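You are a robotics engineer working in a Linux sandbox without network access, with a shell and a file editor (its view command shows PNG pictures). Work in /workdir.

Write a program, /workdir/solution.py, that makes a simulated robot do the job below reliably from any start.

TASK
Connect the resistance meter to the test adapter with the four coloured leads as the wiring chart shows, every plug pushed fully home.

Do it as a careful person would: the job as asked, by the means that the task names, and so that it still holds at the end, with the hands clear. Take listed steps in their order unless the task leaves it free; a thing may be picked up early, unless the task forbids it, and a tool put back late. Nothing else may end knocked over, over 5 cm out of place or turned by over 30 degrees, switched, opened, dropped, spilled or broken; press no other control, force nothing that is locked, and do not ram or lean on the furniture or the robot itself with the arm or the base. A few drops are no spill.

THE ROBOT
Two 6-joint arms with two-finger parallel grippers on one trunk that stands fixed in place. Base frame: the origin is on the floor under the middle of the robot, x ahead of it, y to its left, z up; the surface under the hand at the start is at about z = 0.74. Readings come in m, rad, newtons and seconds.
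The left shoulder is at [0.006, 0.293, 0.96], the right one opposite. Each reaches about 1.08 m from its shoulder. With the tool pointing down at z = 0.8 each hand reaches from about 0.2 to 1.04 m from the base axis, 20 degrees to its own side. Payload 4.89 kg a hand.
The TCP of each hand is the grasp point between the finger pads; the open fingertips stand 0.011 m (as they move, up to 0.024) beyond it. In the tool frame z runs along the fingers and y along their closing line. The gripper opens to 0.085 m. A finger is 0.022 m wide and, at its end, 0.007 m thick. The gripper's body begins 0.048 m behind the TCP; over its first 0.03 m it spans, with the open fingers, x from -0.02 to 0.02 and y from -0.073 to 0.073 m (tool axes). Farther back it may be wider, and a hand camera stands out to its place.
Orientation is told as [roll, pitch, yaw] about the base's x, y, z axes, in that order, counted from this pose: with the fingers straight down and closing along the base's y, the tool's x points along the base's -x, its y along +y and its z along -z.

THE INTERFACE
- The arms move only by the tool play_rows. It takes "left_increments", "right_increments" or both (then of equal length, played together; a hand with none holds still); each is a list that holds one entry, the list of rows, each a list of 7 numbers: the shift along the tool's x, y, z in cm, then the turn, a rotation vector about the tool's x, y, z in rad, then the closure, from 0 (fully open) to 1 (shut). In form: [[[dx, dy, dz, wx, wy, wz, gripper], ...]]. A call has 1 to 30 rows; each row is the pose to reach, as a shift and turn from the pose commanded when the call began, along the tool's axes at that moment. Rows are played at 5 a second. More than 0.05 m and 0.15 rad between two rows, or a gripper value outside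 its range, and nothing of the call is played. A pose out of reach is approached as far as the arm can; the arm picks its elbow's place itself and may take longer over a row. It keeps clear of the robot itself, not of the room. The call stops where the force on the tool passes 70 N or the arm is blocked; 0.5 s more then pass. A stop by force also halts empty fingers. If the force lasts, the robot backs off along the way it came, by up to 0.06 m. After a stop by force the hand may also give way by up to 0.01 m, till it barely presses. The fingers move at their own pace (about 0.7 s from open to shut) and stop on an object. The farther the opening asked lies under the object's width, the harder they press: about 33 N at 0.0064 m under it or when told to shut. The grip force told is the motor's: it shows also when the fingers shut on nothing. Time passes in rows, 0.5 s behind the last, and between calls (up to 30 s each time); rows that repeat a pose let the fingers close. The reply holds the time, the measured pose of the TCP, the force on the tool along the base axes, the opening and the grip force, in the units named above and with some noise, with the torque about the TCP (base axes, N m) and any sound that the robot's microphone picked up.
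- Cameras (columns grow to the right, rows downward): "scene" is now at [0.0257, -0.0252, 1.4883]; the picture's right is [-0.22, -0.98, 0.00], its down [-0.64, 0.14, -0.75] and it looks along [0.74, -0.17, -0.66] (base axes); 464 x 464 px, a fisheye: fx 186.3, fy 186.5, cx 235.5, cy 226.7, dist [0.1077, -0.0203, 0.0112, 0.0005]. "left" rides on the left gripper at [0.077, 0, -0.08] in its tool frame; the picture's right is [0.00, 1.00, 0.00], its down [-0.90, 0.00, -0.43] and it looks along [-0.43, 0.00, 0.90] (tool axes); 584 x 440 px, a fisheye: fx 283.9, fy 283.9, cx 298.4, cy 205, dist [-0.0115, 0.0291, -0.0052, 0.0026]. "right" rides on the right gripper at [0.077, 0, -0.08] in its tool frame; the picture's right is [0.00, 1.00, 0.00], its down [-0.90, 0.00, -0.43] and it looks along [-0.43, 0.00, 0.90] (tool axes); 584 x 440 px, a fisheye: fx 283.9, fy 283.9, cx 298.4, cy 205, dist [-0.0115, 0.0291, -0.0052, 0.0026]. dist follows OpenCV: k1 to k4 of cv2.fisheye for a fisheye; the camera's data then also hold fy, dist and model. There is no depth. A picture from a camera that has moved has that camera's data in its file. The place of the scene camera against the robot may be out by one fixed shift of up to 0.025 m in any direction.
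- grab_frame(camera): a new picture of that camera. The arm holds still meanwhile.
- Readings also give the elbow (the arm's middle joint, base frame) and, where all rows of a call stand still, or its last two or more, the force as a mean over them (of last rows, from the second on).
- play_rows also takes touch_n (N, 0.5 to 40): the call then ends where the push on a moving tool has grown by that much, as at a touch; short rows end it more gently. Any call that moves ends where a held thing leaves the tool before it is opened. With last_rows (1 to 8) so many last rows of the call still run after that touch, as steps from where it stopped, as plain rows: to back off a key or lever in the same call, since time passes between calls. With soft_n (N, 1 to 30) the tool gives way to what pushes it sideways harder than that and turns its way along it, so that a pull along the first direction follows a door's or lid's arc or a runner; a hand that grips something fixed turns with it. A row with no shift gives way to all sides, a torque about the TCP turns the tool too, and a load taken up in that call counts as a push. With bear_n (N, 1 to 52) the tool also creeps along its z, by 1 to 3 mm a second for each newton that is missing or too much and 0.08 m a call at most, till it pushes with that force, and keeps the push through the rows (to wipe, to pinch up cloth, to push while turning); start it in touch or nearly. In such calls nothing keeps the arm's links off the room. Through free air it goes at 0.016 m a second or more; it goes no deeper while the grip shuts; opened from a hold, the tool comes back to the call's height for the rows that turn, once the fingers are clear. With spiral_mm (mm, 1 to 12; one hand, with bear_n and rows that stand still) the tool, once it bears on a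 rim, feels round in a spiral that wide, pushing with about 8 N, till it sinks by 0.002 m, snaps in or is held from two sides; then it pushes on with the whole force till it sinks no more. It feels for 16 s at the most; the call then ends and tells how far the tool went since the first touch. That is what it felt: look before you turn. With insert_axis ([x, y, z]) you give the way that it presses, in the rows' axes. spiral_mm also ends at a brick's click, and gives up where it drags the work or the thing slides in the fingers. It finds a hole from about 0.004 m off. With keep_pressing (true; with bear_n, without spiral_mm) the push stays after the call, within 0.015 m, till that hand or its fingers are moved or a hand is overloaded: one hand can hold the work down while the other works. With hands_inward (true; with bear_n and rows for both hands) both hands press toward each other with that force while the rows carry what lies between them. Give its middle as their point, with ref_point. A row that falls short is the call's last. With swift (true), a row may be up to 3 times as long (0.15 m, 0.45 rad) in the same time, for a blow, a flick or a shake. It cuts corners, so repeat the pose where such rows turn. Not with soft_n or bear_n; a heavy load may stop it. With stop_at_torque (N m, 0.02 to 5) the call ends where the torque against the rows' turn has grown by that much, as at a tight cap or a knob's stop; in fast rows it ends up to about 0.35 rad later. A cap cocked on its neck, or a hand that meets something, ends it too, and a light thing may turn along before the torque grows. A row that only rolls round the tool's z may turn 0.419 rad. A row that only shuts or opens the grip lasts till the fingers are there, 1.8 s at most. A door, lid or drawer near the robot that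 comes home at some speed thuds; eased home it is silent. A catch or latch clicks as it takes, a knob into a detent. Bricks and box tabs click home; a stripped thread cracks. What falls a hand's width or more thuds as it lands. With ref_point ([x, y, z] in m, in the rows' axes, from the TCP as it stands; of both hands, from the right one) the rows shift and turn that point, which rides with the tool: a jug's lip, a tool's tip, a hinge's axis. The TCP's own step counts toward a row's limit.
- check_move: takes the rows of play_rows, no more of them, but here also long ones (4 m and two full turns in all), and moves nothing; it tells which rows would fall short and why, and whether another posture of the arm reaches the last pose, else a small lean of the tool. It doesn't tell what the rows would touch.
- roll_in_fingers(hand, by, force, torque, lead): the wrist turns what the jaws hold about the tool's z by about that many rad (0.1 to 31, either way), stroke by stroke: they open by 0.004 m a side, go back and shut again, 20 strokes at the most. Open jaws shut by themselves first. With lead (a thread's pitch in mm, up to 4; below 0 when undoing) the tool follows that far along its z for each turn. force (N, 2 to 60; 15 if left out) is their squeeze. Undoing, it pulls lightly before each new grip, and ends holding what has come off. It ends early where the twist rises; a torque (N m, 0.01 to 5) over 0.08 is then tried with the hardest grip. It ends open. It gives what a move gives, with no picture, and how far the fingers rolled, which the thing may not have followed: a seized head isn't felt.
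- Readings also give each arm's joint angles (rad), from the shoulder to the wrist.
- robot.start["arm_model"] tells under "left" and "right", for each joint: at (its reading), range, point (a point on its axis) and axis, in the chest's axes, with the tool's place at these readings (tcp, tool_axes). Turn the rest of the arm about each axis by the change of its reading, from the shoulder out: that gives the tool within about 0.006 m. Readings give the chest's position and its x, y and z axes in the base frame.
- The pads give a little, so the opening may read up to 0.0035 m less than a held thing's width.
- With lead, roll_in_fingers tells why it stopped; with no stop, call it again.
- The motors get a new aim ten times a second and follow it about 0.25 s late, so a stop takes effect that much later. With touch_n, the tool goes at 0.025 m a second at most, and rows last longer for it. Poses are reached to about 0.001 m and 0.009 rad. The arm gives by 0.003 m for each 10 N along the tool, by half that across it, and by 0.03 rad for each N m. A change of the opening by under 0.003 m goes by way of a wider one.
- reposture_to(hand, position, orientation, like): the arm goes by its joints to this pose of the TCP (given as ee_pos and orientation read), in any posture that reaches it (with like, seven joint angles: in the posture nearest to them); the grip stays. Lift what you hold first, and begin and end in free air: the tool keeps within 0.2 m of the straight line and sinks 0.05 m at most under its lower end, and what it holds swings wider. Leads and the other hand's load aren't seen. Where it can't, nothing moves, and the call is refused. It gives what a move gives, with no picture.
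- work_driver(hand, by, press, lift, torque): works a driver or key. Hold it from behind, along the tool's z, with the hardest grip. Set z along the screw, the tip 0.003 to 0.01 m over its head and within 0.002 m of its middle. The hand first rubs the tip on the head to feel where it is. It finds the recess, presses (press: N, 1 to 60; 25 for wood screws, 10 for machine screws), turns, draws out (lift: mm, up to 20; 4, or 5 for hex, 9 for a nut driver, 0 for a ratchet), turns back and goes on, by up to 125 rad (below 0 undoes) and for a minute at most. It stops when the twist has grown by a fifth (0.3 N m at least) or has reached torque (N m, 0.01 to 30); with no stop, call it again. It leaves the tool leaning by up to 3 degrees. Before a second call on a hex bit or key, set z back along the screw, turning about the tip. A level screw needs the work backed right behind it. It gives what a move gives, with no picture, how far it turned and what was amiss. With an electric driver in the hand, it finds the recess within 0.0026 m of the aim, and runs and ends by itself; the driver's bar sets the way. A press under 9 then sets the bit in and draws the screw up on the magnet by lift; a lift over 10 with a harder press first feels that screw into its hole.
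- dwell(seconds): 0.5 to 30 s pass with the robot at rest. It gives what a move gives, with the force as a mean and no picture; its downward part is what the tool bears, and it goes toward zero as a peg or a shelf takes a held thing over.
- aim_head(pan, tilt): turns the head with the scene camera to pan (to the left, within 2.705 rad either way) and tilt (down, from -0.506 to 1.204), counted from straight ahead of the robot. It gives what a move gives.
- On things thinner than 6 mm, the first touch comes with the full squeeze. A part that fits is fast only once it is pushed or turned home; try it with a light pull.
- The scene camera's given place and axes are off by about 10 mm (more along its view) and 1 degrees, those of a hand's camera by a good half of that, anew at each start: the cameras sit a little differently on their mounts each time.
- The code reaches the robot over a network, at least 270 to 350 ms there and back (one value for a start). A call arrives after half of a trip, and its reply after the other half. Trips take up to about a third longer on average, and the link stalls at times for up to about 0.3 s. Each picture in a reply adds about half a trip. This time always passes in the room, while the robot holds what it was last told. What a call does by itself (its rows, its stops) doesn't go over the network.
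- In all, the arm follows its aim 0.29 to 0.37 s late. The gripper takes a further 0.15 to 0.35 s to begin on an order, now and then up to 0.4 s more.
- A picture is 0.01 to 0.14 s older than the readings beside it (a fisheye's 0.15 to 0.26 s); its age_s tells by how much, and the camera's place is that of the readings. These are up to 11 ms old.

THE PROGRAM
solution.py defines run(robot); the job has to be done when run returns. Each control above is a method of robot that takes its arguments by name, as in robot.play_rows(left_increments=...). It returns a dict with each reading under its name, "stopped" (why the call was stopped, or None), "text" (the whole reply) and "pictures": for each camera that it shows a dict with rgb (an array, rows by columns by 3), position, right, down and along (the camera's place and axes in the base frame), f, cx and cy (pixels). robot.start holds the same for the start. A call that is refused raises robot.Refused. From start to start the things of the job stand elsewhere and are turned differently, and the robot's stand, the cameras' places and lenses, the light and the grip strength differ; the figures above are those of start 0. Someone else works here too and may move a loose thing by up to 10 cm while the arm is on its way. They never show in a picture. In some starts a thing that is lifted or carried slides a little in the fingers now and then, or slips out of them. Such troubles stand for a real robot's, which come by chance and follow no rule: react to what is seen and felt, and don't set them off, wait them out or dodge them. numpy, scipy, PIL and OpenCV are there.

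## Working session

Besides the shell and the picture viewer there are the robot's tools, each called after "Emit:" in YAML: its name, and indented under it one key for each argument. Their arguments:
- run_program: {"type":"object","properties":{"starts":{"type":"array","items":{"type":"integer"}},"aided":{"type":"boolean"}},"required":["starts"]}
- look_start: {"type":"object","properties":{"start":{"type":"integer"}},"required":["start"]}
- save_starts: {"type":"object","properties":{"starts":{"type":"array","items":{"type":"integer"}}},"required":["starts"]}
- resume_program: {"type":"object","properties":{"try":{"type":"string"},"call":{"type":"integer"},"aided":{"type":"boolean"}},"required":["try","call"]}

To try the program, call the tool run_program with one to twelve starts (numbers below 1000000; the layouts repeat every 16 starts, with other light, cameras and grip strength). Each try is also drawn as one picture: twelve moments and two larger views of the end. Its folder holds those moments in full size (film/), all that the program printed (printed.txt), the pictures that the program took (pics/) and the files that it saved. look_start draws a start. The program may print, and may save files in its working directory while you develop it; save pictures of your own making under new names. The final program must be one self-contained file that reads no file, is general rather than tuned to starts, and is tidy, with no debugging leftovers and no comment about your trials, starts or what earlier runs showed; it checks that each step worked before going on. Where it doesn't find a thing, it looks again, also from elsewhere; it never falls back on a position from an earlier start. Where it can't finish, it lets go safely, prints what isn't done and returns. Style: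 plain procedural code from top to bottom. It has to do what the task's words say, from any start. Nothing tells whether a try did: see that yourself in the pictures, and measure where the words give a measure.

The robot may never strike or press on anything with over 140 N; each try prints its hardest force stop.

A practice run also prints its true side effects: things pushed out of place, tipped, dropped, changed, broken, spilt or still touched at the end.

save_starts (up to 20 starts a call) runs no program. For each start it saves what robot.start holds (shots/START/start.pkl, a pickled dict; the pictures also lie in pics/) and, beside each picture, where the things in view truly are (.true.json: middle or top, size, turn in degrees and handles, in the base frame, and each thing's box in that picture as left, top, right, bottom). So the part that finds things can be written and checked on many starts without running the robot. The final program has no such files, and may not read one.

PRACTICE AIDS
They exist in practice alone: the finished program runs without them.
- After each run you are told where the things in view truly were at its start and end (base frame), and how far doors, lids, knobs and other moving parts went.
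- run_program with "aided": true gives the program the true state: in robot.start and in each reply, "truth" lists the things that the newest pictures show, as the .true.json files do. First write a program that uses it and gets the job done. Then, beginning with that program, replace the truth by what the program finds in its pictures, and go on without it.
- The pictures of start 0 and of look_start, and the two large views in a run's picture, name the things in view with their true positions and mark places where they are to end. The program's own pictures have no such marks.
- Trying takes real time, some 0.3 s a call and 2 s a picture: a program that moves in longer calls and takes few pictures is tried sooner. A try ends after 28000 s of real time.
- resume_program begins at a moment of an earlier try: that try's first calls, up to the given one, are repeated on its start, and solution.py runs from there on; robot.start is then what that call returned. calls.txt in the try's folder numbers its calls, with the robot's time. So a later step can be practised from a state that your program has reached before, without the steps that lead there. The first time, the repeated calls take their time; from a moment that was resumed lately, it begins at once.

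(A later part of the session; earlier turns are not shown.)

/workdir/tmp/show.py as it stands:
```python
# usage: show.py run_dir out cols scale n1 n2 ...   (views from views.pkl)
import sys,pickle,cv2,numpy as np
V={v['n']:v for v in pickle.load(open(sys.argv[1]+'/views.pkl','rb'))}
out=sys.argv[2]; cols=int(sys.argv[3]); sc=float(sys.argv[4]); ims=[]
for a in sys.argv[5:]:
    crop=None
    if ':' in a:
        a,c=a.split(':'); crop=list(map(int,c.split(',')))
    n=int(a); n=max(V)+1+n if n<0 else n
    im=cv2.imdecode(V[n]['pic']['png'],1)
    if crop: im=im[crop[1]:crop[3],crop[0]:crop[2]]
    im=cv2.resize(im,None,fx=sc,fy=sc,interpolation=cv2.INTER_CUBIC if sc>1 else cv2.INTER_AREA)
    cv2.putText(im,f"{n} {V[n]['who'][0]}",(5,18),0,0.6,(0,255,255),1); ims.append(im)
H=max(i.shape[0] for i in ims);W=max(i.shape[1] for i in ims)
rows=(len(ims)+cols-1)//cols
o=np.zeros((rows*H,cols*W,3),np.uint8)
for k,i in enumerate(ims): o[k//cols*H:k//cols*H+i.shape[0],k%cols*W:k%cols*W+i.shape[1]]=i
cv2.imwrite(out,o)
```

Emit:
run_program:
  starts: [36,37,38,40,43,45,46,55,64,66,73,58]

```text
start 36: the program ran to its end; ended at 615 s after 275 calls; force stops 0; side effects: none; picture: runs/020_start36/film.png
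truly, at the start (base frame, m): red lead middle [0.986, -0.6, 0.743]; red plug middle [0.839, -0.565, 0.747], turned -92.0 degrees; red plug middle [0.837, -0.623, 0.747], turned -92.0 degrees; yellow lead middle [0.937, 0.105, 0.743]; yellow plug middle [0.793, 0.15, 0.747], turned -96.0 degrees; yellow plug middle [0.786, 0.092, 0.747], turned -96.0 degrees; green lead middle [0.802, -0.626, 0.742]; green plug middle [0.683, -0.555, 0.747], turned -61.0 degrees; green plug middle [0.711, -0.605, 0.747], turned -61.0 degrees; black lead middle [0.893, -0.015, 0.742]; black plug middle [0.76, 0.043, 0.747], turned -112.0 degrees; black plug middle [0.738, -0.011, 0.747], turned -112.0 degrees
truly, at the end (base frame, m): red lead middle [0.786, -0.26, 0.837]; red plug middle [0.805, -0.099, 0.809], turned -91.0 degrees; red plug middle [0.805, -0.417, 0.799], turned -90.0 degrees; yellow lead middle [0.887, -0.223, 0.826]; yellow plug middle [0.805, -0.143, 0.809], turned -90.0 degrees; yellow plug middle [0.805, -0.329, 0.799], turned 0.0 degrees; green lead middle [0.829, -0.343, 0.848]; green plug middle [0.805, -0.187, 0.809], turned -91.0 degrees; green plug middle [0.805, -0.461, 0.799], turned -90.0 degrees; black lead middle [0.879, -0.301, 0.808]; black plug middle [0.805, -0.231, 0.809], turned -90.0 degrees; black plug middle [0.805, -0.373, 0.799], turned 0.0 degrees
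black plug is in FORCE LO
black plug is in B
yellow plug is in SENSE HI
yellow plug is in A
green plug is in D
green plug is in SENSE LO
red plug is in C
red plug is in FORCE HI
all eight plugs are home

start 37: the program ran to its end; ended at 921 s after 376 calls; force stops 0; side effects: none; picture: runs/020_start37/film.png
truly, at the start (base frame, m): red lead middle [0.814, -0.499, 0.742]; red plug middle [0.667, -0.449, 0.747], turned -89.0 degrees; red plug middle [0.669, -0.507, 0.747], turned -89.0 degrees; yellow lead middle [0.954, 0.127, 0.743]; yellow plug middle [0.822, 0.201, 0.747], turned -108.0 degrees; yellow plug middle [0.804, 0.146, 0.747], turned -108.0 degrees; green lead middle [0.869, -0.662, 0.743]; green plug middle [0.719, -0.638, 0.747], turned -88.0 degrees; green plug middle [0.721, -0.695, 0.747], turned -88.0 degrees; black lead middle [0.917, 0.024, 0.743]; black plug middle [0.768, 0.052, 0.747], turned -87.0 degrees; black plug middle [0.771, -0.006, 0.747], turned -87.0 degrees
truly, at the end (base frame, m): red lead middle [0.842, -0.211, 0.85]; red plug middle [0.805, -0.049, 0.809], turned 179.0 degrees; red plug middle [0.805, -0.367, 0.799], turned -90.0 degrees; yellow lead middle [0.789, -0.184, 0.825]; yellow plug middle [0.805, -0.093, 0.809], turned -89.0 degrees; yellow plug middle [0.805, -0.279, 0.799], turned -90.0 degrees; green lead middle [0.861, -0.269, 0.825]; green plug middle [0.805, -0.137, 0.809], turned -90.0 degrees; green plug middle [0.805, -0.411, 0.799], turned -90.0 degrees; black lead middle [0.801, -0.239, 0.81]; black plug middle [0.805, -0.181, 0.809], turned -91.0 degrees; black plug middle [0.805, -0.323, 0.799], turned -90.0 degrees
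black plug is in FORCE LO
the black plug doesn't go home in B
black plug is in B
yellow plug is in SENSE HI
yellow plug is in A
green plug is in D
green plug is in SENSE LO
red plug is in C
red plug is in FORCE HI
all eight plugs are home

start 38: the program ran to its end; ended at 705 s after 289 calls; force stops 0; side effects: none; picture: runs/020_start38/film.png
truly, at the start (base frame, m): red lead middle [0.852, -0.646, 0.743]; red plug middle [0.741, -0.542, 0.747], turned -123.0 degrees; red plug middle [0.712, -0.592, 0.747], turned -123.0 degrees; yellow lead middle [0.977, 0.126, 0.743]; yellow plug middle [0.857, 0.218, 0.747], turned -116.0 degrees; yellow plug middle [0.831, 0.166, 0.747], turned -116.0 degrees; green lead middle [0.916, -0.757, 0.743]; green plug middle [0.812, -0.645, 0.747], turned -124.0 degrees; green plug middle [0.779, -0.694, 0.747], turned -126.0 degrees; black lead middle [0.975, -0.049, 0.743]; black plug middle [0.866, 0.056, 0.747], turned -123.0 degrees; black plug middle [0.834, 0.008, 0.747], turned -123.0 degrees
truly, at the end (base frame, m): red lead middle [0.84, -0.255, 0.842]; red plug middle [0.805, -0.099, 0.809], turned 180.0 degrees; red plug middle [0.805, -0.417, 0.799], turned -90.0 degrees; yellow lead middle [0.774, -0.225, 0.802]; yellow plug middle [0.805, -0.143, 0.809], turned -89.0 degrees; yellow plug middle [0.805, -0.329, 0.799], turned -89.0 degrees; green lead middle [0.875, -0.343, 0.813]; green plug middle [0.805, -0.187, 0.809], turned -90.0 degrees; green plug middle [0.805, -0.461, 0.799], turned -90.0 degrees; black lead middle [0.768, -0.306, 0.801]; black plug middle [0.805, -0.231, 0.809], turned -90.0 degrees; black plug middle [0.805, -0.373, 0.799], turned -90.0 degrees
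black plug is in FORCE LO
black plug is in B
yellow plug is in SENSE HI
yellow plug is in A
green plug is in D
green plug is in SENSE LO
red plug is in C
red plug is in FORCE HI
all eight plugs are home

start 40: the program ran to its end; ended at 565 s after 253 calls; force stops 0; side effects: none; picture: runs/020_start40/film.png
truly, at the start (base frame, m): red lead middle [0.882, -0.605, 0.743]; red plug middle [0.749, -0.533, 0.747], turned -107.0 degrees; red plug middle [0.732, -0.589, 0.747], turned -107.0 degrees; yellow lead middle [0.842, 0.083, 0.743]; yellow plug middle [0.738, 0.193, 0.747], turned -126.0 degrees; yellow plug middle [0.704, 0.146, 0.747], turned -126.0 degrees; green lead middle [0.828, -0.744, 0.743]; green plug middle [0.687, -0.688, 0.747], turned -101.0 degrees; green plug middle [0.677, -0.745, 0.747], turned -101.0 degrees; black lead middle [0.823, -0.027, 0.744]; black plug middle [0.707, -0.075, 0.747], turned -83.0 degrees; black plug middle [0.714, -0.133, 0.747], turned -83.0 degrees
truly, at the end (base frame, m): red lead middle [0.84, -0.255, 0.842]; red plug middle [0.805, -0.099, 0.809], turned 179.0 degrees; red plug middle [0.805, -0.417, 0.799], turned -89.0 degrees; yellow lead middle [0.789, -0.211, 0.8]; yellow plug middle [0.805, -0.143, 0.809], turned -90.0 degrees; yellow plug middle [0.805, -0.329, 0.799], turned 0.0 degrees; green lead middle [0.854, -0.317, 0.822]; green plug middle [0.805, -0.187, 0.809], turned -90.0 degrees; green plug middle [0.805, -0.461, 0.799], turned -90.0 degrees; black lead middle [0.862, -0.285, 0.802]; black plug middle [0.805, -0.231, 0.809], turned -91.0 degrees; black plug middle [0.805, -0.373, 0.799], turned -51.0 degrees
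black plug is in FORCE LO
black plug is in B
yellow plug is in SENSE HI
yellow plug is in A
green plug is in D
green plug is in SENSE LO
red plug is in C
red plug is in FORCE HI
all eight plugs are home

start 43: the program ran to its end; ended at 1793 s after 738 calls; force stops 0; side effects: none; picture: runs/020_start43/film.png
truly, at the start (base frame, m): red lead middle [0.864, -0.645, 0.744]; red plug middle [0.766, -0.538, 0.747], turned -129.0 degrees; red plug middle [0.717, -0.581, 0.747], turned -121.0 degrees; yellow lead middle [0.996, 0.24, 0.743]; yellow plug middle [0.847, 0.212, 0.747], turned -68.0 degrees; yellow plug middle [0.869, 0.158, 0.747], turned -68.0 degrees; green lead middle [0.806, -0.664, 0.744]; green plug middle [0.651, -0.669, 0.747], turned -72.0 degrees; green plug middle [0.672, -0.724, 0.747], turned -83.0 degrees; black lead middle [0.851, 0.034, 0.743]; black plug middle [0.706, -0.01, 0.747], turned -62.0 degrees; black plug middle [0.733, -0.062, 0.747], turned -62.0 degrees
truly, at the end (base frame, m): red lead middle [0.606, -0.134, 0.745]; red plug middle [0.704, -0.15, 0.75], turned -161.0 degrees; red plug middle [0.712, -0.115, 0.752], turned -102.0 degrees; yellow lead middle [0.778, -0.223, 0.805]; yellow plug middle [0.805, -0.143, 0.809], turned -89.0 degrees; yellow plug middle [0.805, -0.329, 0.799], turned -89.0 degrees; green lead middle [0.659, -0.182, 0.769]; green plug middle [0.805, -0.187, 0.809], turned -178.0 degrees; green plug middle [0.654, -0.161, 0.747], turned 132.0 degrees; black lead middle [0.883, -0.31, 0.81]; black plug middle [0.805, -0.231, 0.809], turned -89.0 degrees; black plug middle [0.805, -0.373, 0.799], turned 1.0 degrees
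black plug is in FORCE LO
black plug is in B
yellow plug is in SENSE HI
yellow plug is in A
green plug is in D
green plug is in SENSE LO
the red plug doesn't go home in C
the green lead is in the way and comes out of D for now
no loose red plug was found that can be gripped
no loose red plug was found that can be gripped
no loose red plug was found that can be gripped
no loose red plug was found that can be gripped
no loose red plug was found that can be gripped
no loose red plug was found that can be gripped
no loose red plug was found that can be gripped
no loose red plug was found that can be gripped
no loose red plug was found that can be gripped
no loose red plug was found that can be gripped
the fingers met something beside the green plug
green plug is in D
the red plug doesn't go home in C
the green lead is in the way and comes out of D for now
Traceback (most recent call last):
  File "solution.py", line 1651, in run
    try: _run(_Spy(robot))
         ~~~~^^^^^^^^^^^^^
  File "solution.py", line 1551, in run
    connect_all(job, order)
    ~~~~~~~~~~~^^^^^^^^^^^^
  File "solution.py", line 1537, in connect_all
    connect(job, lead)
    ~~~~~~~^^^^^^^^^^^
  File "solution.py", line 1465, in connect
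    advance(job, colour, socket)
    ~~~~~~~^^^^^^^^^^^^^^^^^^^^^
  File "solution.py", line 1604, in advance
    if job.reading['t']-_st.setdefault('t0',job.reading['t'])>_LIMIT: raise RuntimeError('dev time limit')
                                                                      ^^^^^^^^^^^^^^^^^^^^^^^^^^^^^^^^^^^^
RuntimeError: dev time limit
CRASH

start 45: the program ran to its end; ended at 614 s after 268 calls; force stops 0; side effects: none; picture: runs/020_start45/film.png
truly, at the start (base frame, m): red lead middle [0.874, -0.559, 0.743]; red plug middle [0.728, -0.517, 0.747], turned -95.0 degrees; red plug middle [0.723, -0.575, 0.747], turned -95.0 degrees; yellow lead middle [0.977, 0.223, 0.743]; yellow plug middle [0.833, 0.178, 0.747], turned -62.0 degrees; yellow plug middle [0.86, 0.127, 0.747], turned -62.0 degrees; green lead middle [0.816, -0.717, 0.743]; green plug middle [0.67, -0.676, 0.747], turned -95.0 degrees; green plug middle [0.665, -0.734, 0.747], turned -95.0 degrees; black lead middle [0.869, -0.027, 0.743]; black plug middle [0.773, -0.029, 0.747], turned -128.0 degrees; black plug middle [0.737, -0.074, 0.747], turned -128.0 degrees
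truly, at the end (base frame, m): red lead middle [0.84, -0.255, 0.84]; red plug middle [0.805, -0.099, 0.809], turned 180.0 degrees; red plug middle [0.805, -0.417, 0.799], turned -90.0 degrees; yellow lead middle [0.773, -0.233, 0.803]; yellow plug middle [0.805, -0.143, 0.809], turned -90.0 degrees; yellow plug middle [0.805, -0.329, 0.799], turned -90.0 degrees; green lead middle [0.847, -0.314, 0.818]; green plug middle [0.805, -0.187, 0.809], turned -90.0 degrees; green plug middle [0.805, -0.461, 0.799], turned -90.0 degrees; black lead middle [0.808, -0.277, 0.806]; black plug middle [0.805, -0.231, 0.809], turned -91.0 degrees; black plug middle [0.805, -0.373, 0.799], turned -64.0 degrees
black plug is in FORCE LO
black plug is in B
yellow plug is in SENSE HI
yellow plug is in A
green plug is in D
green plug is in SENSE LO
red plug is in C
red plug is in FORCE HI
all eight plugs are home

start 46: the program ran to its end; ended at 820 s after 349 calls; force stops 0; side effects: none; picture: runs/020_start46/film.png
truly, at the start (base frame, m): red lead middle [0.87, -0.597, 0.742]; red plug middle [0.745, -0.532, 0.747], turned -121.0 degrees; red plug middle [0.715, -0.582, 0.747], turned -121.0 degrees; yellow lead middle [0.905, 0.157, 0.743]; yellow plug middle [0.755, 0.182, 0.747], turned -88.0 degrees; yellow plug middle [0.757, 0.124, 0.747], turned -88.0 degrees; green lead middle [0.938, -0.689, 0.743]; green plug middle [0.792, -0.649, 0.747], turned -94.0 degrees; green plug middle [0.788, -0.707, 0.747], turned -94.0 degrees; black lead middle [0.798, -0.028, 0.742]; black plug middle [0.675, -0.094, 0.747], turned -67.0 degrees; black plug middle [0.698, -0.147, 0.747], turned -67.0 degrees
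truly, at the end (base frame, m): red lead middle [0.803, -0.285, 0.85]; red plug middle [0.805, -0.099, 0.809], turned -90.0 degrees; red plug middle [0.805, -0.417, 0.799], turned -91.0 degrees; yellow lead middle [0.791, -0.193, 0.815]; yellow plug middle [0.805, -0.143, 0.809], turned -90.0 degrees; yellow plug middle [0.805, -0.329, 0.799], turned 1.0 degrees; green lead middle [0.879, -0.333, 0.827]; green plug middle [0.805, -0.187, 0.809], turned -90.0 degrees; green plug middle [0.805, -0.461, 0.799], turned -90.0 degrees; black lead middle [0.774, -0.249, 0.796]; black plug middle [0.805, -0.231, 0.809], turned -90.0 degrees; black plug middle [0.805, -0.373, 0.799], turned 0.0 degrees
black plug is in FORCE LO
black plug is in B
yellow plug is in SENSE HI
the yellow plug doesn't go home in A
the black lead is in the way and comes out of B for now
yellow plug is in A
black plug is in B
green plug is in D
green plug is in SENSE LO
red plug is in C
red plug is in FORCE HI
all eight plugs are home

start 55: the program ran to its end; ended at 662 s after 301 calls; force stops 0; side effects: none; picture: runs/020_start55/film.png
truly, at the start (base frame, m): red lead middle [0.802, -0.519, 0.742]; red plug middle [0.683, -0.423, 0.747], turned -86.0 degrees; red plug middle [0.687, -0.481, 0.747], turned -86.0 degrees; yellow lead middle [0.968, 0.225, 0.743]; yellow plug middle [0.82, 0.191, 0.747], turned -66.0 degrees; yellow plug middle [0.844, 0.138, 0.747], turned -66.0 degrees; green lead middle [0.925, -0.733, 0.743]; green plug middle [0.787, -0.671, 0.747], turned -103.0 degrees; green plug middle [0.774, -0.727, 0.747], turned -103.0 degrees; black lead middle [0.818, -0.032, 0.742]; black plug middle [0.699, -0.008, 0.747], turned -124.0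 degrees; black plug middle [0.666, -0.056, 0.747], turned -124.0 degrees
truly, at the end (base frame, m): red lead middle [0.787, -0.282, 0.839]; red plug middle [0.805, -0.099, 0.809], turned -90.0 degrees; red plug middle [0.805, -0.417, 0.799], turned -90.0 degrees; yellow lead middle [0.79, -0.241, 0.818]; yellow plug middle [0.805, -0.143, 0.809], turned -89.0 degrees; yellow plug middle [0.805, -0.329, 0.799], turned -90.0 degrees; green lead middle [0.786, -0.331, 0.806]; green plug middle [0.805, -0.187, 0.809], turned -90.0 degrees; green plug middle [0.805, -0.461, 0.799], turned -90.0 degrees; black lead middle [0.777, -0.269, 0.795]; black plug middle [0.805, -0.231, 0.809], turned -89.0 degrees; black plug middle [0.805, -0.373, 0.799], turned -91.0 degrees
black plug is in FORCE LO
black plug is in B
yellow plug is in SENSE HI
yellow plug is in A
green plug is in D
green plug is in SENSE LO
red plug is in C
red plug is in FORCE HI
all eight plugs are home

start 64: the program ran to its end; ended at 769 s after 297 calls; force stops 0; side effects: none; picture: runs/020_start64/film.png
truly, at the start (base frame, m): red lead middle [0.876, -0.497, 0.742]; red plug middle [0.72, -0.504, 0.747], turned -60.0 degrees; red plug middle [0.749, -0.554, 0.747], turned -60.0 degrees; yellow lead middle [0.97, 0.261, 0.743]; yellow plug middle [0.819, 0.271, 0.747], turned -83.0 degrees; yellow plug middle [0.826, 0.213, 0.747], turned -83.0 degrees; green lead middle [0.927, -0.669, 0.743]; green plug middle [0.786, -0.615, 0.747], turned -100.0 degrees; green plug middle [0.776, -0.672, 0.747], turned -100.0 degrees; black lead middle [0.867, 0.025, 0.743]; black plug middle [0.771, 0.02, 0.747], turned -127.0 degrees; black plug middle [0.737, -0.027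, 0.747], turned -127.0 degrees
truly, at the end (base frame, m): red lead middle [0.844, -0.208, 0.844]; red plug middle [0.805, -0.049, 0.809], turned 179.0 degrees; red plug middle [0.805, -0.367, 0.799], turned -90.0 degrees; yellow lead middle [0.776, -0.183, 0.804]; yellow plug middle [0.805, -0.093, 0.809], turned -90.0 degrees; yellow plug middle [0.805, -0.279, 0.799], turned -90.0 degrees; green lead middle [0.879, -0.288, 0.818]; green plug middle [0.805, -0.137, 0.809], turned -91.0 degrees; green plug middle [0.805, -0.411, 0.799], turned -90.0 degrees; black lead middle [0.816, -0.227, 0.811]; black plug middle [0.805, -0.181, 0.809], turned -90.0 degrees; black plug middle [0.805, -0.323, 0.799], turned -58.0 degrees
black plug is in FORCE LO
black plug is in B
yellow plug is in SENSE HI
yellow plug is in A
green plug is in D
green plug is in SENSE LO
red plug is in C
red plug is in FORCE HI
all eight plugs are home

start 66: the program ran to its end; ended at 658 s after 273 calls; force stops 0; side effects: none; picture: runs/020_start66/film.png
truly, at the start (base frame, m): red lead middle [0.809, -0.524, 0.742]; red plug middle [0.66, -0.486, 0.747], turned -63.0 degrees; red plug middle [0.687, -0.537, 0.747], turned -63.0 degrees; yellow lead middle [0.807, 0.115, 0.743]; yellow plug middle [0.657, 0.135, 0.747], turned -86.0 degrees; yellow plug middle [0.661, 0.077, 0.747], turned -86.0 degrees; green lead middle [0.791, -0.667, 0.743]; green plug middle [0.642, -0.637, 0.747], turned -90.0 degrees; green plug middle [0.642, -0.695, 0.747], turned -90.0 degrees; black lead middle [0.848, -0.015, 0.743]; black plug middle [0.728, -0.046, 0.747], turned -91.0 degrees; black plug middle [0.728, -0.104, 0.747], turned -91.0 degrees
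truly, at the end (base frame, m): red lead middle [0.804, -0.289, 0.842]; red plug middle [0.805, -0.099, 0.809], turned -91.0 degrees; red plug middle [0.805, -0.417, 0.799], turned -91.0 degrees; yellow lead middle [0.804, -0.22, 0.809]; yellow plug middle [0.805, -0.143, 0.809], turned -89.0 degrees; yellow plug middle [0.805, -0.329, 0.799], turned 4.0 degrees; green lead middle [0.832, -0.332, 0.815]; green plug middle [0.805, -0.187, 0.809], turned 180.0 degrees; green plug middle [0.805, -0.461, 0.799], turned -90.0 degrees; black lead middle [0.763, -0.258, 0.794]; black plug middle [0.805, -0.231, 0.809], turned -90.0 degrees; black plug middle [0.805, -0.373, 0.799], turned -49.0 degrees
black plug is in FORCE LO
black plug is in B
yellow plug is in SENSE HI
yellow plug is in A
green plug is in D
green plug is in SENSE LO
red plug is in C
red plug is in FORCE HI
all eight plugs are home

start 73: the program ran to its end; ended at 913 s after 365 calls; force stops 0; side effects: none; picture: runs/020_start73/film.png
truly, at the start (base frame, m): red lead middle [0.839, -0.493, 0.768]; red plug middle [0.706, -0.494, 0.747], turned -87.0 degrees; red plug middle [0.709, -0.552, 0.747], turned -87.0 degrees; yellow lead middle [0.983, 0.202, 0.743]; yellow plug middle [0.831, 0.209, 0.747], turned -82.0 degrees; yellow plug middle [0.84, 0.152, 0.747], turned -82.0 degrees; green lead middle [0.879, -0.673, 0.743]; green plug middle [0.733, -0.714, 0.747], turned -63.0 degrees; green plug middle [0.759, -0.766, 0.747], turned -63.0 degrees; black lead middle [0.968, 0.096, 0.743]; black plug middle [0.818, 0.073, 0.747], turned -70.0 degrees; black plug middle [0.837, 0.018, 0.747], turned -70.0 degrees
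truly, at the end (base frame, m): red lead middle [0.821, -0.276, 0.841]; red plug middle [0.805, -0.099, 0.809], turned -91.0 degrees; red plug middle [0.805, -0.417, 0.799], turned -91.0 degrees; yellow lead middle [0.783, -0.22, 0.804]; yellow plug middle [0.805, -0.143, 0.809], turned -90.0 degrees; yellow plug middle [0.805, -0.329, 0.799], turned -90.0 degrees; green lead middle [0.848, -0.319, 0.83]; green plug middle [0.805, -0.187, 0.809], turned -91.0 degrees; green plug middle [0.805, -0.461, 0.799], turned -91.0 degrees; black lead middle [0.851, -0.327, 0.807]; black plug middle [0.805, -0.231, 0.809], turned -92.0 degrees; black plug middle [0.805, -0.373, 0.799], turned -179.0 degrees
black plug is in FORCE LO
the black plug doesn't go home in B
the grip on the black plug reads 0.1 mm
black plug is in B
yellow plug is in SENSE HI
yellow plug is in A
red plug is in C
red plug is in FORCE HI
green plug is in D
green plug is in SENSE LO
all eight plugs are home

start 58: the program ran to its end; ended at 702 s after 283 calls; force stops 0; side effects: none; picture: runs/020_start58/film.png
truly, at the start (base frame, m): red lead middle [0.772, -0.364, 0.762]; red plug middle [0.706, -0.465, 0.747], turned -53.0 degrees; red plug middle [0.741, -0.512, 0.747], turned -53.0 degrees; yellow lead middle [0.834, 0.128, 0.742]; yellow plug middle [0.697, 0.181, 0.747], turned -108.0 degrees; yellow plug middle [0.679, 0.125, 0.747], turned -108.0 degrees; green lead middle [0.839, -0.661, 0.743]; green plug middle [0.702, -0.596, 0.747], turned -104.0 degrees; green plug middle [0.687, -0.653, 0.747], turned -104.0 degrees; black lead middle [0.941, -0.032, 0.743]; black plug middle [0.821, 0.06, 0.747], turned -116.0 degrees; black plug middle [0.795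, 0.008, 0.747], turned -116.0 degrees
truly, at the end (base frame, m): red lead middle [0.812, -0.234, 0.846]; red plug middle [0.805, -0.099, 0.809], turned -90.0 degrees; red plug middle [0.805, -0.417, 0.799], turned -89.0 degrees; yellow lead middle [0.883, -0.224, 0.817]; yellow plug middle [0.805, -0.143, 0.809], turned -90.0 degrees; yellow plug middle [0.805, -0.329, 0.799], turned -90.0 degrees; green lead middle [0.86, -0.323, 0.835]; green plug middle [0.805, -0.187, 0.809], turned 180.0 degrees; green plug middle [0.805, -0.461, 0.799], turned -90.0 degrees; black lead middle [0.883, -0.31, 0.81]; black plug middle [0.805, -0.231, 0.809], turned -89.0 degrees; black plug middle [0.805, -0.373, 0.799], turned 0.0 degrees
black plug is in FORCE LO
black plug is in B
yellow plug is in SENSE HI
yellow plug is in A
green plug is in D
green plug is in SENSE LO
red plug is in C
red plug is in FORCE HI
all eight plugs are home
```

```bash
cd /workdir; python3 tmp/brief.py runs/020_start43 runs/020_start37 runs/020_start46 runs/020_start73 | cut -c1-250; grep -n "view r" runs/020_start43/log.txt | awk '{print $3,$4,$7,$8}' | sed -n '40,75p' | tr '\n' ';'
```

```text
## runs/020_start43
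lead_order ({('red', 'green'): np.int64(2), ('green', 'red'): np.int64(2)}) -> (black, yellow, green, red)
79s c37 advance black 3 | L ok
125s c56 advance black 5 | R fetch c69 R ok
200s c88 advance yellow 1 | L fetch c101 L sp ok 1.8(v29)
272s c121 advance yellow 4 | R fetch c134 R ok 1.5(v34)
365s c155 advance green 7 | R ok
407s c173 advance green 2 | R sp ok
455s c192 advance red 6 | R~ fetch c204 R sp NOSNAP sweep1 ok 3.8(v45) 5.7(v46) 3.4(v47) G6 POP unplug6 sweep-1 sp NOSNAP G7 POP unplug7) -> None~ MAKEWAY
689s c273 advance red 6 | c300 c324 c348 c372 c396 c420 c444 c468 c492
1217s c516 advance green 7 | ! something beside the green plug! c550 G2 POP unplug2) -> None ok 8.8(v184) LAYOUT c593 R fetch c605 R ok
1476s c626 inspect | inf(v194) inf(v195) 8.5(v196) G4 3.2(v196)
1512s c646 advance red 6 | R~ ok 3.6(v200) 4.2(v201) 3.3(v202) G6 POP unplug6 sweep1 sp NOSNAP sweep-1 sp NOSNAP G7 POP unplug7) -> None~ MAKEWAY c711 R~ fetch
## runs/020_start37
lead_order ({}) -> (black, yellow, green, red)
81s c37 advance black 3 | L fetch c50 L ok
148s c68 advance black 5 | R fetch c82 R sp NOSNAP sweep1 sp NOSNAP sweep-1 sp NOSNAP MAKEWAY c122 R sp ok 3.3(v31) 3.2(v32) 4.0(v33) G5 POP unplug5 sweep1 ok 3.2(v34) 3.2(v35) 4.8(v36) G5 POP unplug5 sweep-1 ok 1.6(v37)
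436s c183 advance yellow 1 | L fetch c197 L sp ok
503s c216 advance yellow 4 | R fetch c230 R ok 1.6(v47)
596s c251 advance green 7 | R~ sp ok 1.6(v50)
652s c269 advance green 2 | R~ ok 1.4(v53)
732s c288 advance red 6 | R~ sp ok
786s c307 advance red 0 | R fetch c319 R sp ok
850s c338 inspect | 8.4(v63) 3.0(v64) inf(v65) 2.3(v66) inf(v67) G3 1.5(v69) 3.8(v70) 2.2(v71) 3.6(v72) G5
## runs/020_start46
lead_order ({}) -> (black, yellow, green, red)
79s c37 advance black 3 | R ok
118s c55 advance black 5 | R sp ok
162s c74 advance yellow 1 | L fetch c87 L sp ok
230s c105 advance yellow 4 | R fetch c119 R sp NOSNAP sweep1 sp NOSNAP sweep-1 sp NOSNAP G5 POP unplug5) -> None~ MAKEWAY c180 R ok
505s c201 advance black 5 | R ok inf(v38)
547s c221 advance green 7 | R fetch c233 R ok
612s c251 advance green 2 | R fetch c263 R sp ok
683s c282 advance red 6 | R ok
723s c300 advance red 0 | R fetch c312 R ok
786s c331 inspect | 4.0(v59) inf(v60) 4.6(v63)
## runs/020_start73
lead_order ({('red', 'red'): np.int64(3), ('red', 'green'): np.int64(3)}) -> (black, yellow, red, green)
82s c37 advance black 3 | L fetch c50 L ok
152s c68 advance black 5 | R fetch c82 R sp NOSNAP sweep1 sp NOSNAP sweep-1 sp NOSNAP MAKEWAY c130 R fetch c144 !p on the black plug reads 0.1 mm! c155 R sp ok
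453s c175 advance yellow 1 | L fetch c189 L sp ok
523s c209 advance yellow 4 | R fetch c223 R sp ok 2.4(v43) 1.6(v44)
621s c247 advance red 6 | R ok 1.3(v47)
660s c265 advance red 0 | R sp ok 3.6(v50)
708s c286 advance green 7 | R~ sp ok
770s c306 advance green 2 | R~ ok
838s c325 inspect | 1.3(v59) 14.0(v60) 1.5(v63) 1.5(v64) 14.0(v65) 8.4(v66) 1.9(v67) G5 2.4(v67) 2.7(v68) 1.4(v69) G6
v55 c287] find_plug ;v56 c289] find_plug ;v57 c291] find_plug ;v58 c293] find_plug ;v59 c295] find_plug ;v62 c303] find_plug ;v63 c305] find_plug ;v64 c307] find_plug ;v65 c309] find_plug ;v66 c311] find_plug ;v67 c313] find_plug ;v68 c315] find_plug ;v69 c317] find_plug ;v70 c319] find_plug ;v73 c327] find_plug ;v74 c329] find_plug ;v75 c331] find_plug ;v76 c333] find_plug ;v77 c335] find_plug ;v78 c337] find_plug ;v79 c339] find_plug ;v80 c341] find_plug ;v81 c343] find_plug ;v84 c351] find_plug ;v85 c353] find_plug ;v86 c355] find_plug ;v87 c357] find_plug ;v88 c359] find_plug ;v89 c361] find_plug ;v90 c363] find_plug ;v91 c365] find_plug ;v92 c367] find_plug ;v95 c375] find_plug ;v96 c377] find_plug ;v97 c379] find_plug ;v98 c381] find_plug ;
```

```bash
cd /workdir && python3 tmp/show.py runs/020_start43 tmp/a.png 3 0.85 41 43 45 48 49 50 199 203 -1; grep -v "play" runs/020_start43/log.txt | sed -n '/c192\] =====/,/c300\] =====/p' | cut -c1-220
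```

```text
[ 455.4 v40 c192] ===== advance red 6 seated {3: 'black', 5: 'black', 1: 'yellow', 4: 'yellow', 7: 'green', 2: 'green'}
[ 459.3 v41 c194]    view r find_plug 
[ 463.2 v42 c196]    view r measure_plug 
[ 463.2 v42 c196] measure right <red [ 667.5 -500.2  746.7] a[-70. -72.   0.] m0.15> -> <red [ 667.6 -500.8  750. ] a[-70. -71.  -3.] m0.13> 
[ 463.2 v42 c196] free_spot  -> ([ 734.6 -580.6  764.7], rpy[ 0.  16.2 78.5]) 
[ 473.4 v42 c200] pick (right, <red [ 667.6 -500.8  750. ] a[-70. -71.  -3.] m0.13>, ([ 681.7 -486.6  768.7], rpy[-0.  14.3 45.2]), 0.0300) -> None 
[ 485.9 v42 c204] lay_down (right, ([ 734.6 -580.6  764.7], rpy[ 0.  16.2 78.5])) -> None 
[ 485.9 v42 c204] fetch (<red [ 667.6 -500.8  750. ] a[-70. -71.  -3.] m0.13>, 6) -> True 
[ 485.9 v42 c204] ===== advance red 6 seated {3: 'black', 5: 'black', 1: 'yellow', 4: 'yellow', 7: 'green', 2: 'green'}
[ 489.2 v43 c206]    view r find_plug 
[ 493.9 v44 c208]    view r measure_plug 
[ 493.9 v44 c208] measure right <red [ 727.8 -595.5  746.7] a[-10. -99.   0.] m0.07> -> <red [ 728.  -595.4  751.5] a[ -9. -99. -10.] m0.01> 
[ 502.4 v44 c212] pick (right, <red [ 728.  -595.4  751.5] a[ -9. -99. -10.] m0.01>, ([ 729.3 -582.1  767.6], rpy[ 0.  39.  84.6]), 0.0300) -> None 
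[ 510.5 v44 c214] bring_over (right, 6) -> None 
[ 529.1 v44 c220] push_home (right, 6) -> False 
[ 542.9 v44 c225] sweep (right, 6, 1) -> None 
[ 556.8 v44 c231] push_home (right, 6) -> True 
[ 560.5 v45 c234]    view r seat 
[ 560.5 v45 c234] height_above_home ([ 805.5 -417.3  785.3], red) -> 0.0038 
[ 563.1 v46 c236]    view r least_rise 
[ 563.1 v46 c236] height_above_home ([ 805.5 -417.3  785.3], red) -> 0.0057 
[ 566.1 v47 c238]    view r least_rise 
[ 566.1 v47 c238] height_above_home ([ 805.5 -417.3  785.3], red) -> 0.0034 
[ 572.5 v47 c241] grip_standing (right, 6, 0.0034) -> None 
[ 573.6 v47 c242] unplug (right, 6, 0.0034) -> None 
[ 584.6 v47 c246] sweep (right, 6, -1) -> None 
[ 603.7 v47 c253] push_home (right, 6) -> False 
[ 606.4 v47 c255] free_spot  -> ([ 805.5 -640.4  764.7], rpy[ 0. 45. 90.]) 
[ 618.9 v47 c259] lay_down (right, ([ 805.5 -640.4  764.7], rpy[ 0. 45. 90.])) -> None 
[ 620.4 v47 c260] recover (6) -> None 
[ 625.3 v48 c262]    view r make_way 
[ 625.3 v48 c262] cable_area ([ 805.5 -417.3  785.3], yellow) -> 0.0 
[ 625.3 v48 c262] cable_area ([ 805.5 -417.3  785.3], green) -> 129.6133 
[ 625.3 v48 c262] cable_area ([ 805.5 -417.3  785.3], black) -> 2.0689142 
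[ 633.7 v48 c265] grip_standing (right, 7, 0.0000) -> None 
[ 635.0 v48 c266] unplug (right, 7) -> None 
[ 657.1 v48 c268] free_spot  -> ([ 652.8 -177.   767.5], rpy[ 0. 45. 40.]) cpu 5.9
[ 687.4 v48 c272] lay_down (right, ([ 652.8 -177.   767.5], rpy[ 0. 45. 40.])) -> None 
[ 689.0 v48 c273] recover (7) -> None cpu 6.0
[ 689.0 v48 c273] make_way (6) -> None cpu 6.2
[ 689.0 v48 c273] ===== advance red 6 seated {3: 'black', 5: 'black', 1: 'yellow', 4: 'yellow', 2: 'green'}
[ 692.5 v49 c275]    view r find_plug 
[ 694.9 v50 c277]    view r find_plug 
[ 698.0 v51 c279]    view r find_plug 
[ 701.4 v52 c281]    view r find_plug 
[ 704.4 v53 c283]    view r find_plug 
[ 707.5 v54 c285]    view r find_plug 
[ 711.0 v55 c287]    view r find_plug 
[ 716.2 v56 c289]    view r find_plug 
[ 719.5 v57 c291]    view r find_plug 
[ 722.9 v58 c293]    view r find_plug 
[ 726.1 v59 c295]    view r find_plug 
[ 734.5 v60 c298]    view l find_plug 
[ 738.0 v61 c300]    view l find_plug 
[ 738.0 v61 c300] recover (6) -> None 
[ 738.0 v61 c300] ===== advance red 6 seated {3: 'black', 5: 'black', 1: 'yellow', 4: 'yellow', 2: 'green'}
```

View /workdir/tmp/a.png

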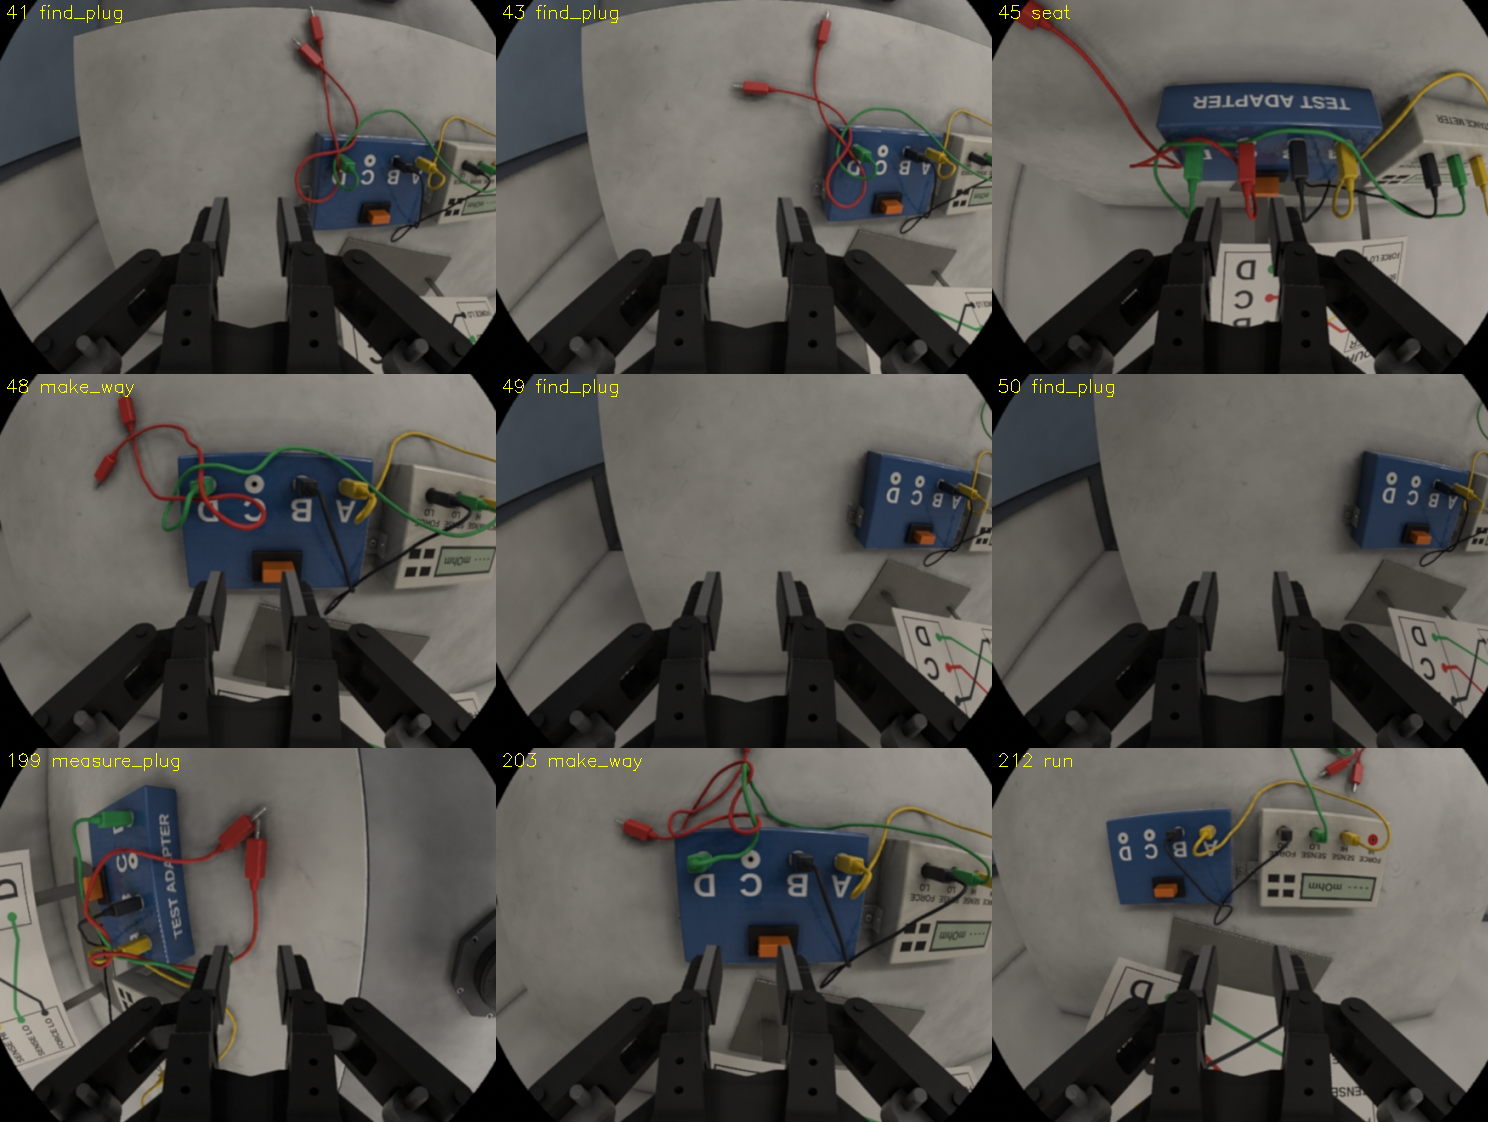

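```bash
cd /workdir && python3 tmp/show.py runs/020_start43 tmp/a.png 3 0.85 13 35 38 53 54 56 178 185 189; grep "measure\|spot" runs/020_start43/log.txt | sed -n '20,40p' | cut -c1-200
```

```text
[ 415.5 v39 c177]    view r measure_plug 
[ 415.5 v39 c177] measure right <green [ 650.6 -649.7  746.7] a[-84. -54.   0.] m0.01> -> <green [ 650.4 -649.7  746.7] a[-84. -54.   0.] m0.01> 
[ 463.2 v42 c196]    view r measure_plug 
[ 463.2 v42 c196] measure right <red [ 667.5 -500.2  746.7] a[-70. -72.   0.] m0.15> -> <red [ 667.6 -500.8  750. ] a[-70. -71.  -3.] m0.13> 
[ 463.2 v42 c196] free_spot  -> ([ 734.6 -580.6  764.7], rpy[ 0.  16.2 78.5]) 
[ 493.9 v44 c208]    view r measure_plug 
[ 493.9 v44 c208] measure right <red [ 727.8 -595.5  746.7] a[-10. -99.   0.] m0.07> -> <red [ 728.  -595.4  751.5] a[ -9. -99. -10.] m0.01> 
[ 606.4 v47 c255] free_spot  -> ([ 805.5 -640.4  764.7], rpy[ 0. 45. 90.]) 
[ 657.1 v48 c268] free_spot  -> ([ 652.8 -177.   767.5], rpy[ 0. 45. 40.]) cpu 5.9
[1283.4 v172 c545]    view r measure_plug 
[1283.4 v172 c545] measure right <green [ 615.9 -191.3  746.7] a[ 40. -92.   0.] m0.22> -> <green [ 614.9 -191.   746.7] a[ 40. -92.   0.] m0.21> 
[1403.3 v187 c597]    view r measure_plug 
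[1403.3 v187 c597] measure right <green [634.7  74.8 746.7] a[89. 46.  0.] m0.07> -> <green [635.2  74.8 747.3] a[89. 46.  0.] m0.02> 
[1403.3 v187 c597] free_spot  -> ([700.6 -45.2 766.2], rpy[  0.    0.1 -14.4]) 
[1427.3 v189 c609]    view r measure_plug 
[1427.3 v189 c609] measure right <green [689.3 -42.5 746.7] a[ 88. -47.   0.] m0.05> -> <green [689.1 -42.  750. ] a[ 88. -46.  14.] m0.04> 
[1521.3 v199 c650]    view r measure_plug 
[1521.3 v199 c650] measure right <red [ 685.5 -405.4  746.7] a[-14. -99.   0.] m0.04> -> <red [ 685.6 -405.2  746.7] a[-14. -99.   0.] m0.07> 
[1646.8 v202 c693] free_spot  -> ([ 763.9 -620.8  764.8], rpy[ 0.  44.9 78.4]) cpu 7.1
[1702.0 v203 c706] free_spot  -> ([ 654.2 -175.9  764.8], rpy[-0.  44.9 40. ]) cpu 7.8
[1765.2 v211 c727]    view r measure_plug 
```

View /workdir/tmp/a.png

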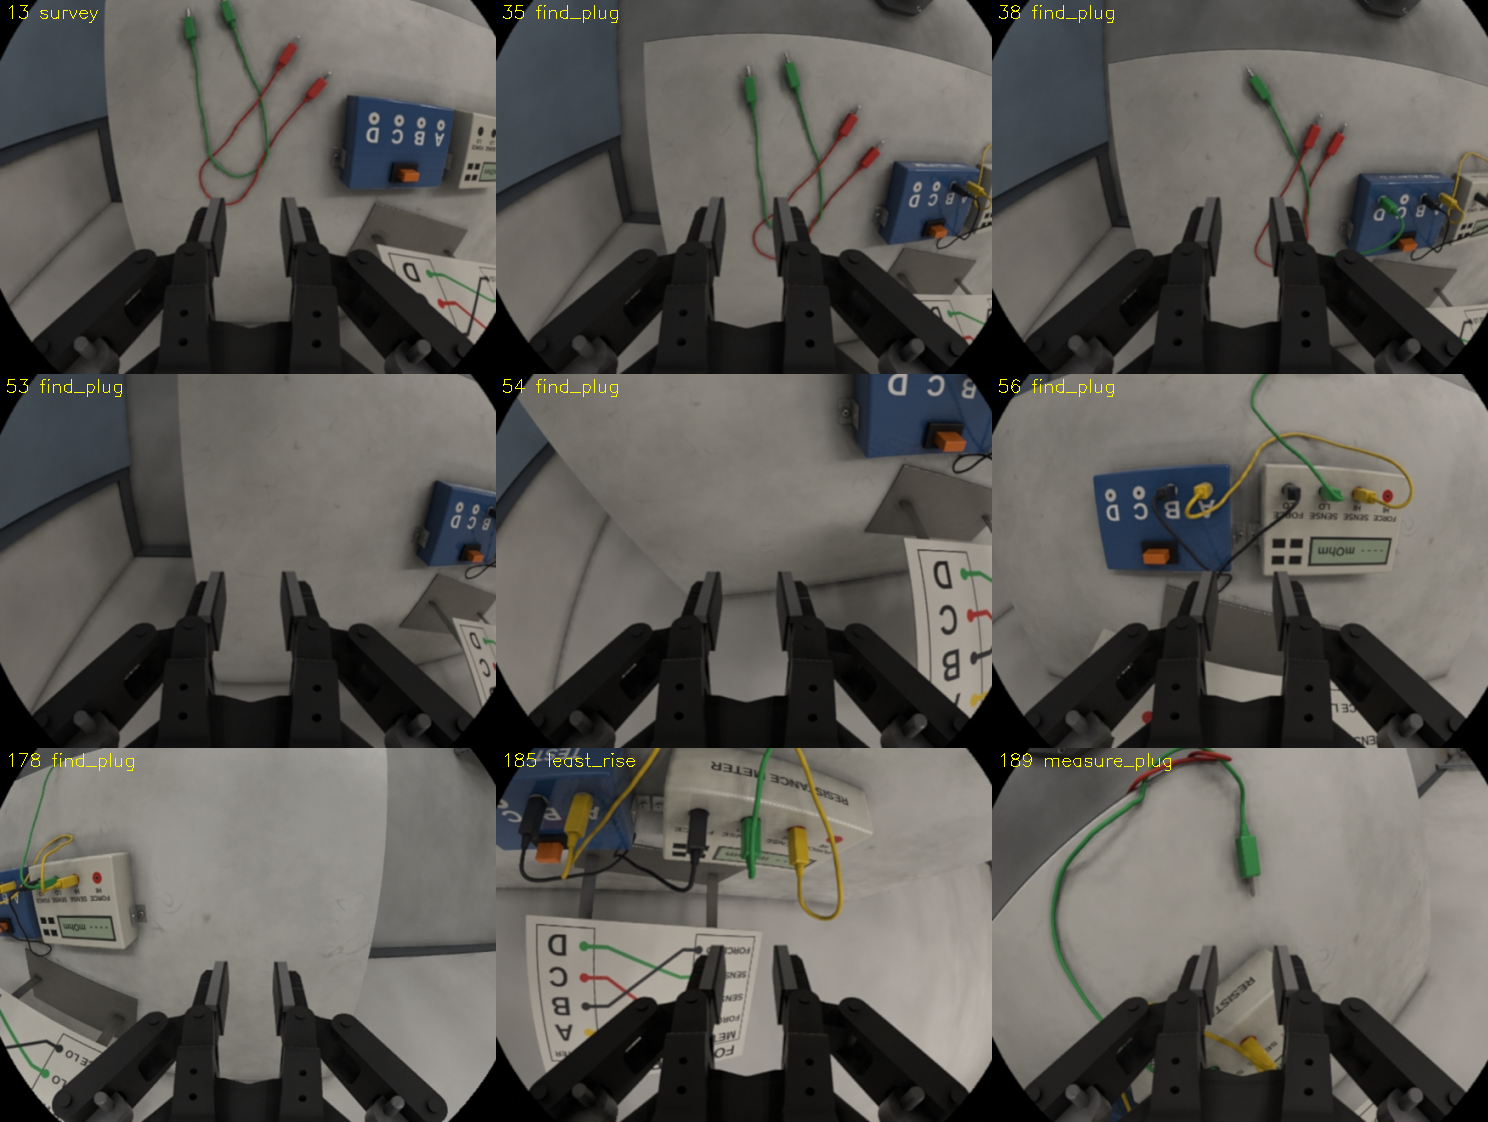

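```bash
cd /workdir && for r in 37 73 46; do grep -n "view r make_way" runs/020_start$r/log.txt | cut -c1-60; done; python3 tmp/show.py runs/020_start37 tmp/a1.png 4 0.64 26 28 29 31;  python3 tmp/show.py runs/020_start73 tmp/a2.png 4 0.64 24 26 27 28; python3 tmp/show.py runs/020_start46 tmp/a3.png 4 0.64 22 30 32 33; python3 -c "
import cv2,numpy as np
cv2.imwrite('tmp/a.png',np.vstack([cv2.imread(f'tmp/a{i}.png') for i in (1,2,3)]))"
```

```text
163:[ 304.4 v28 c122]    view r make_way 
171:[ 330.7 v26 c130]    view r make_way 
222:[ 388.2 v32 c169]    view r make_way 
```

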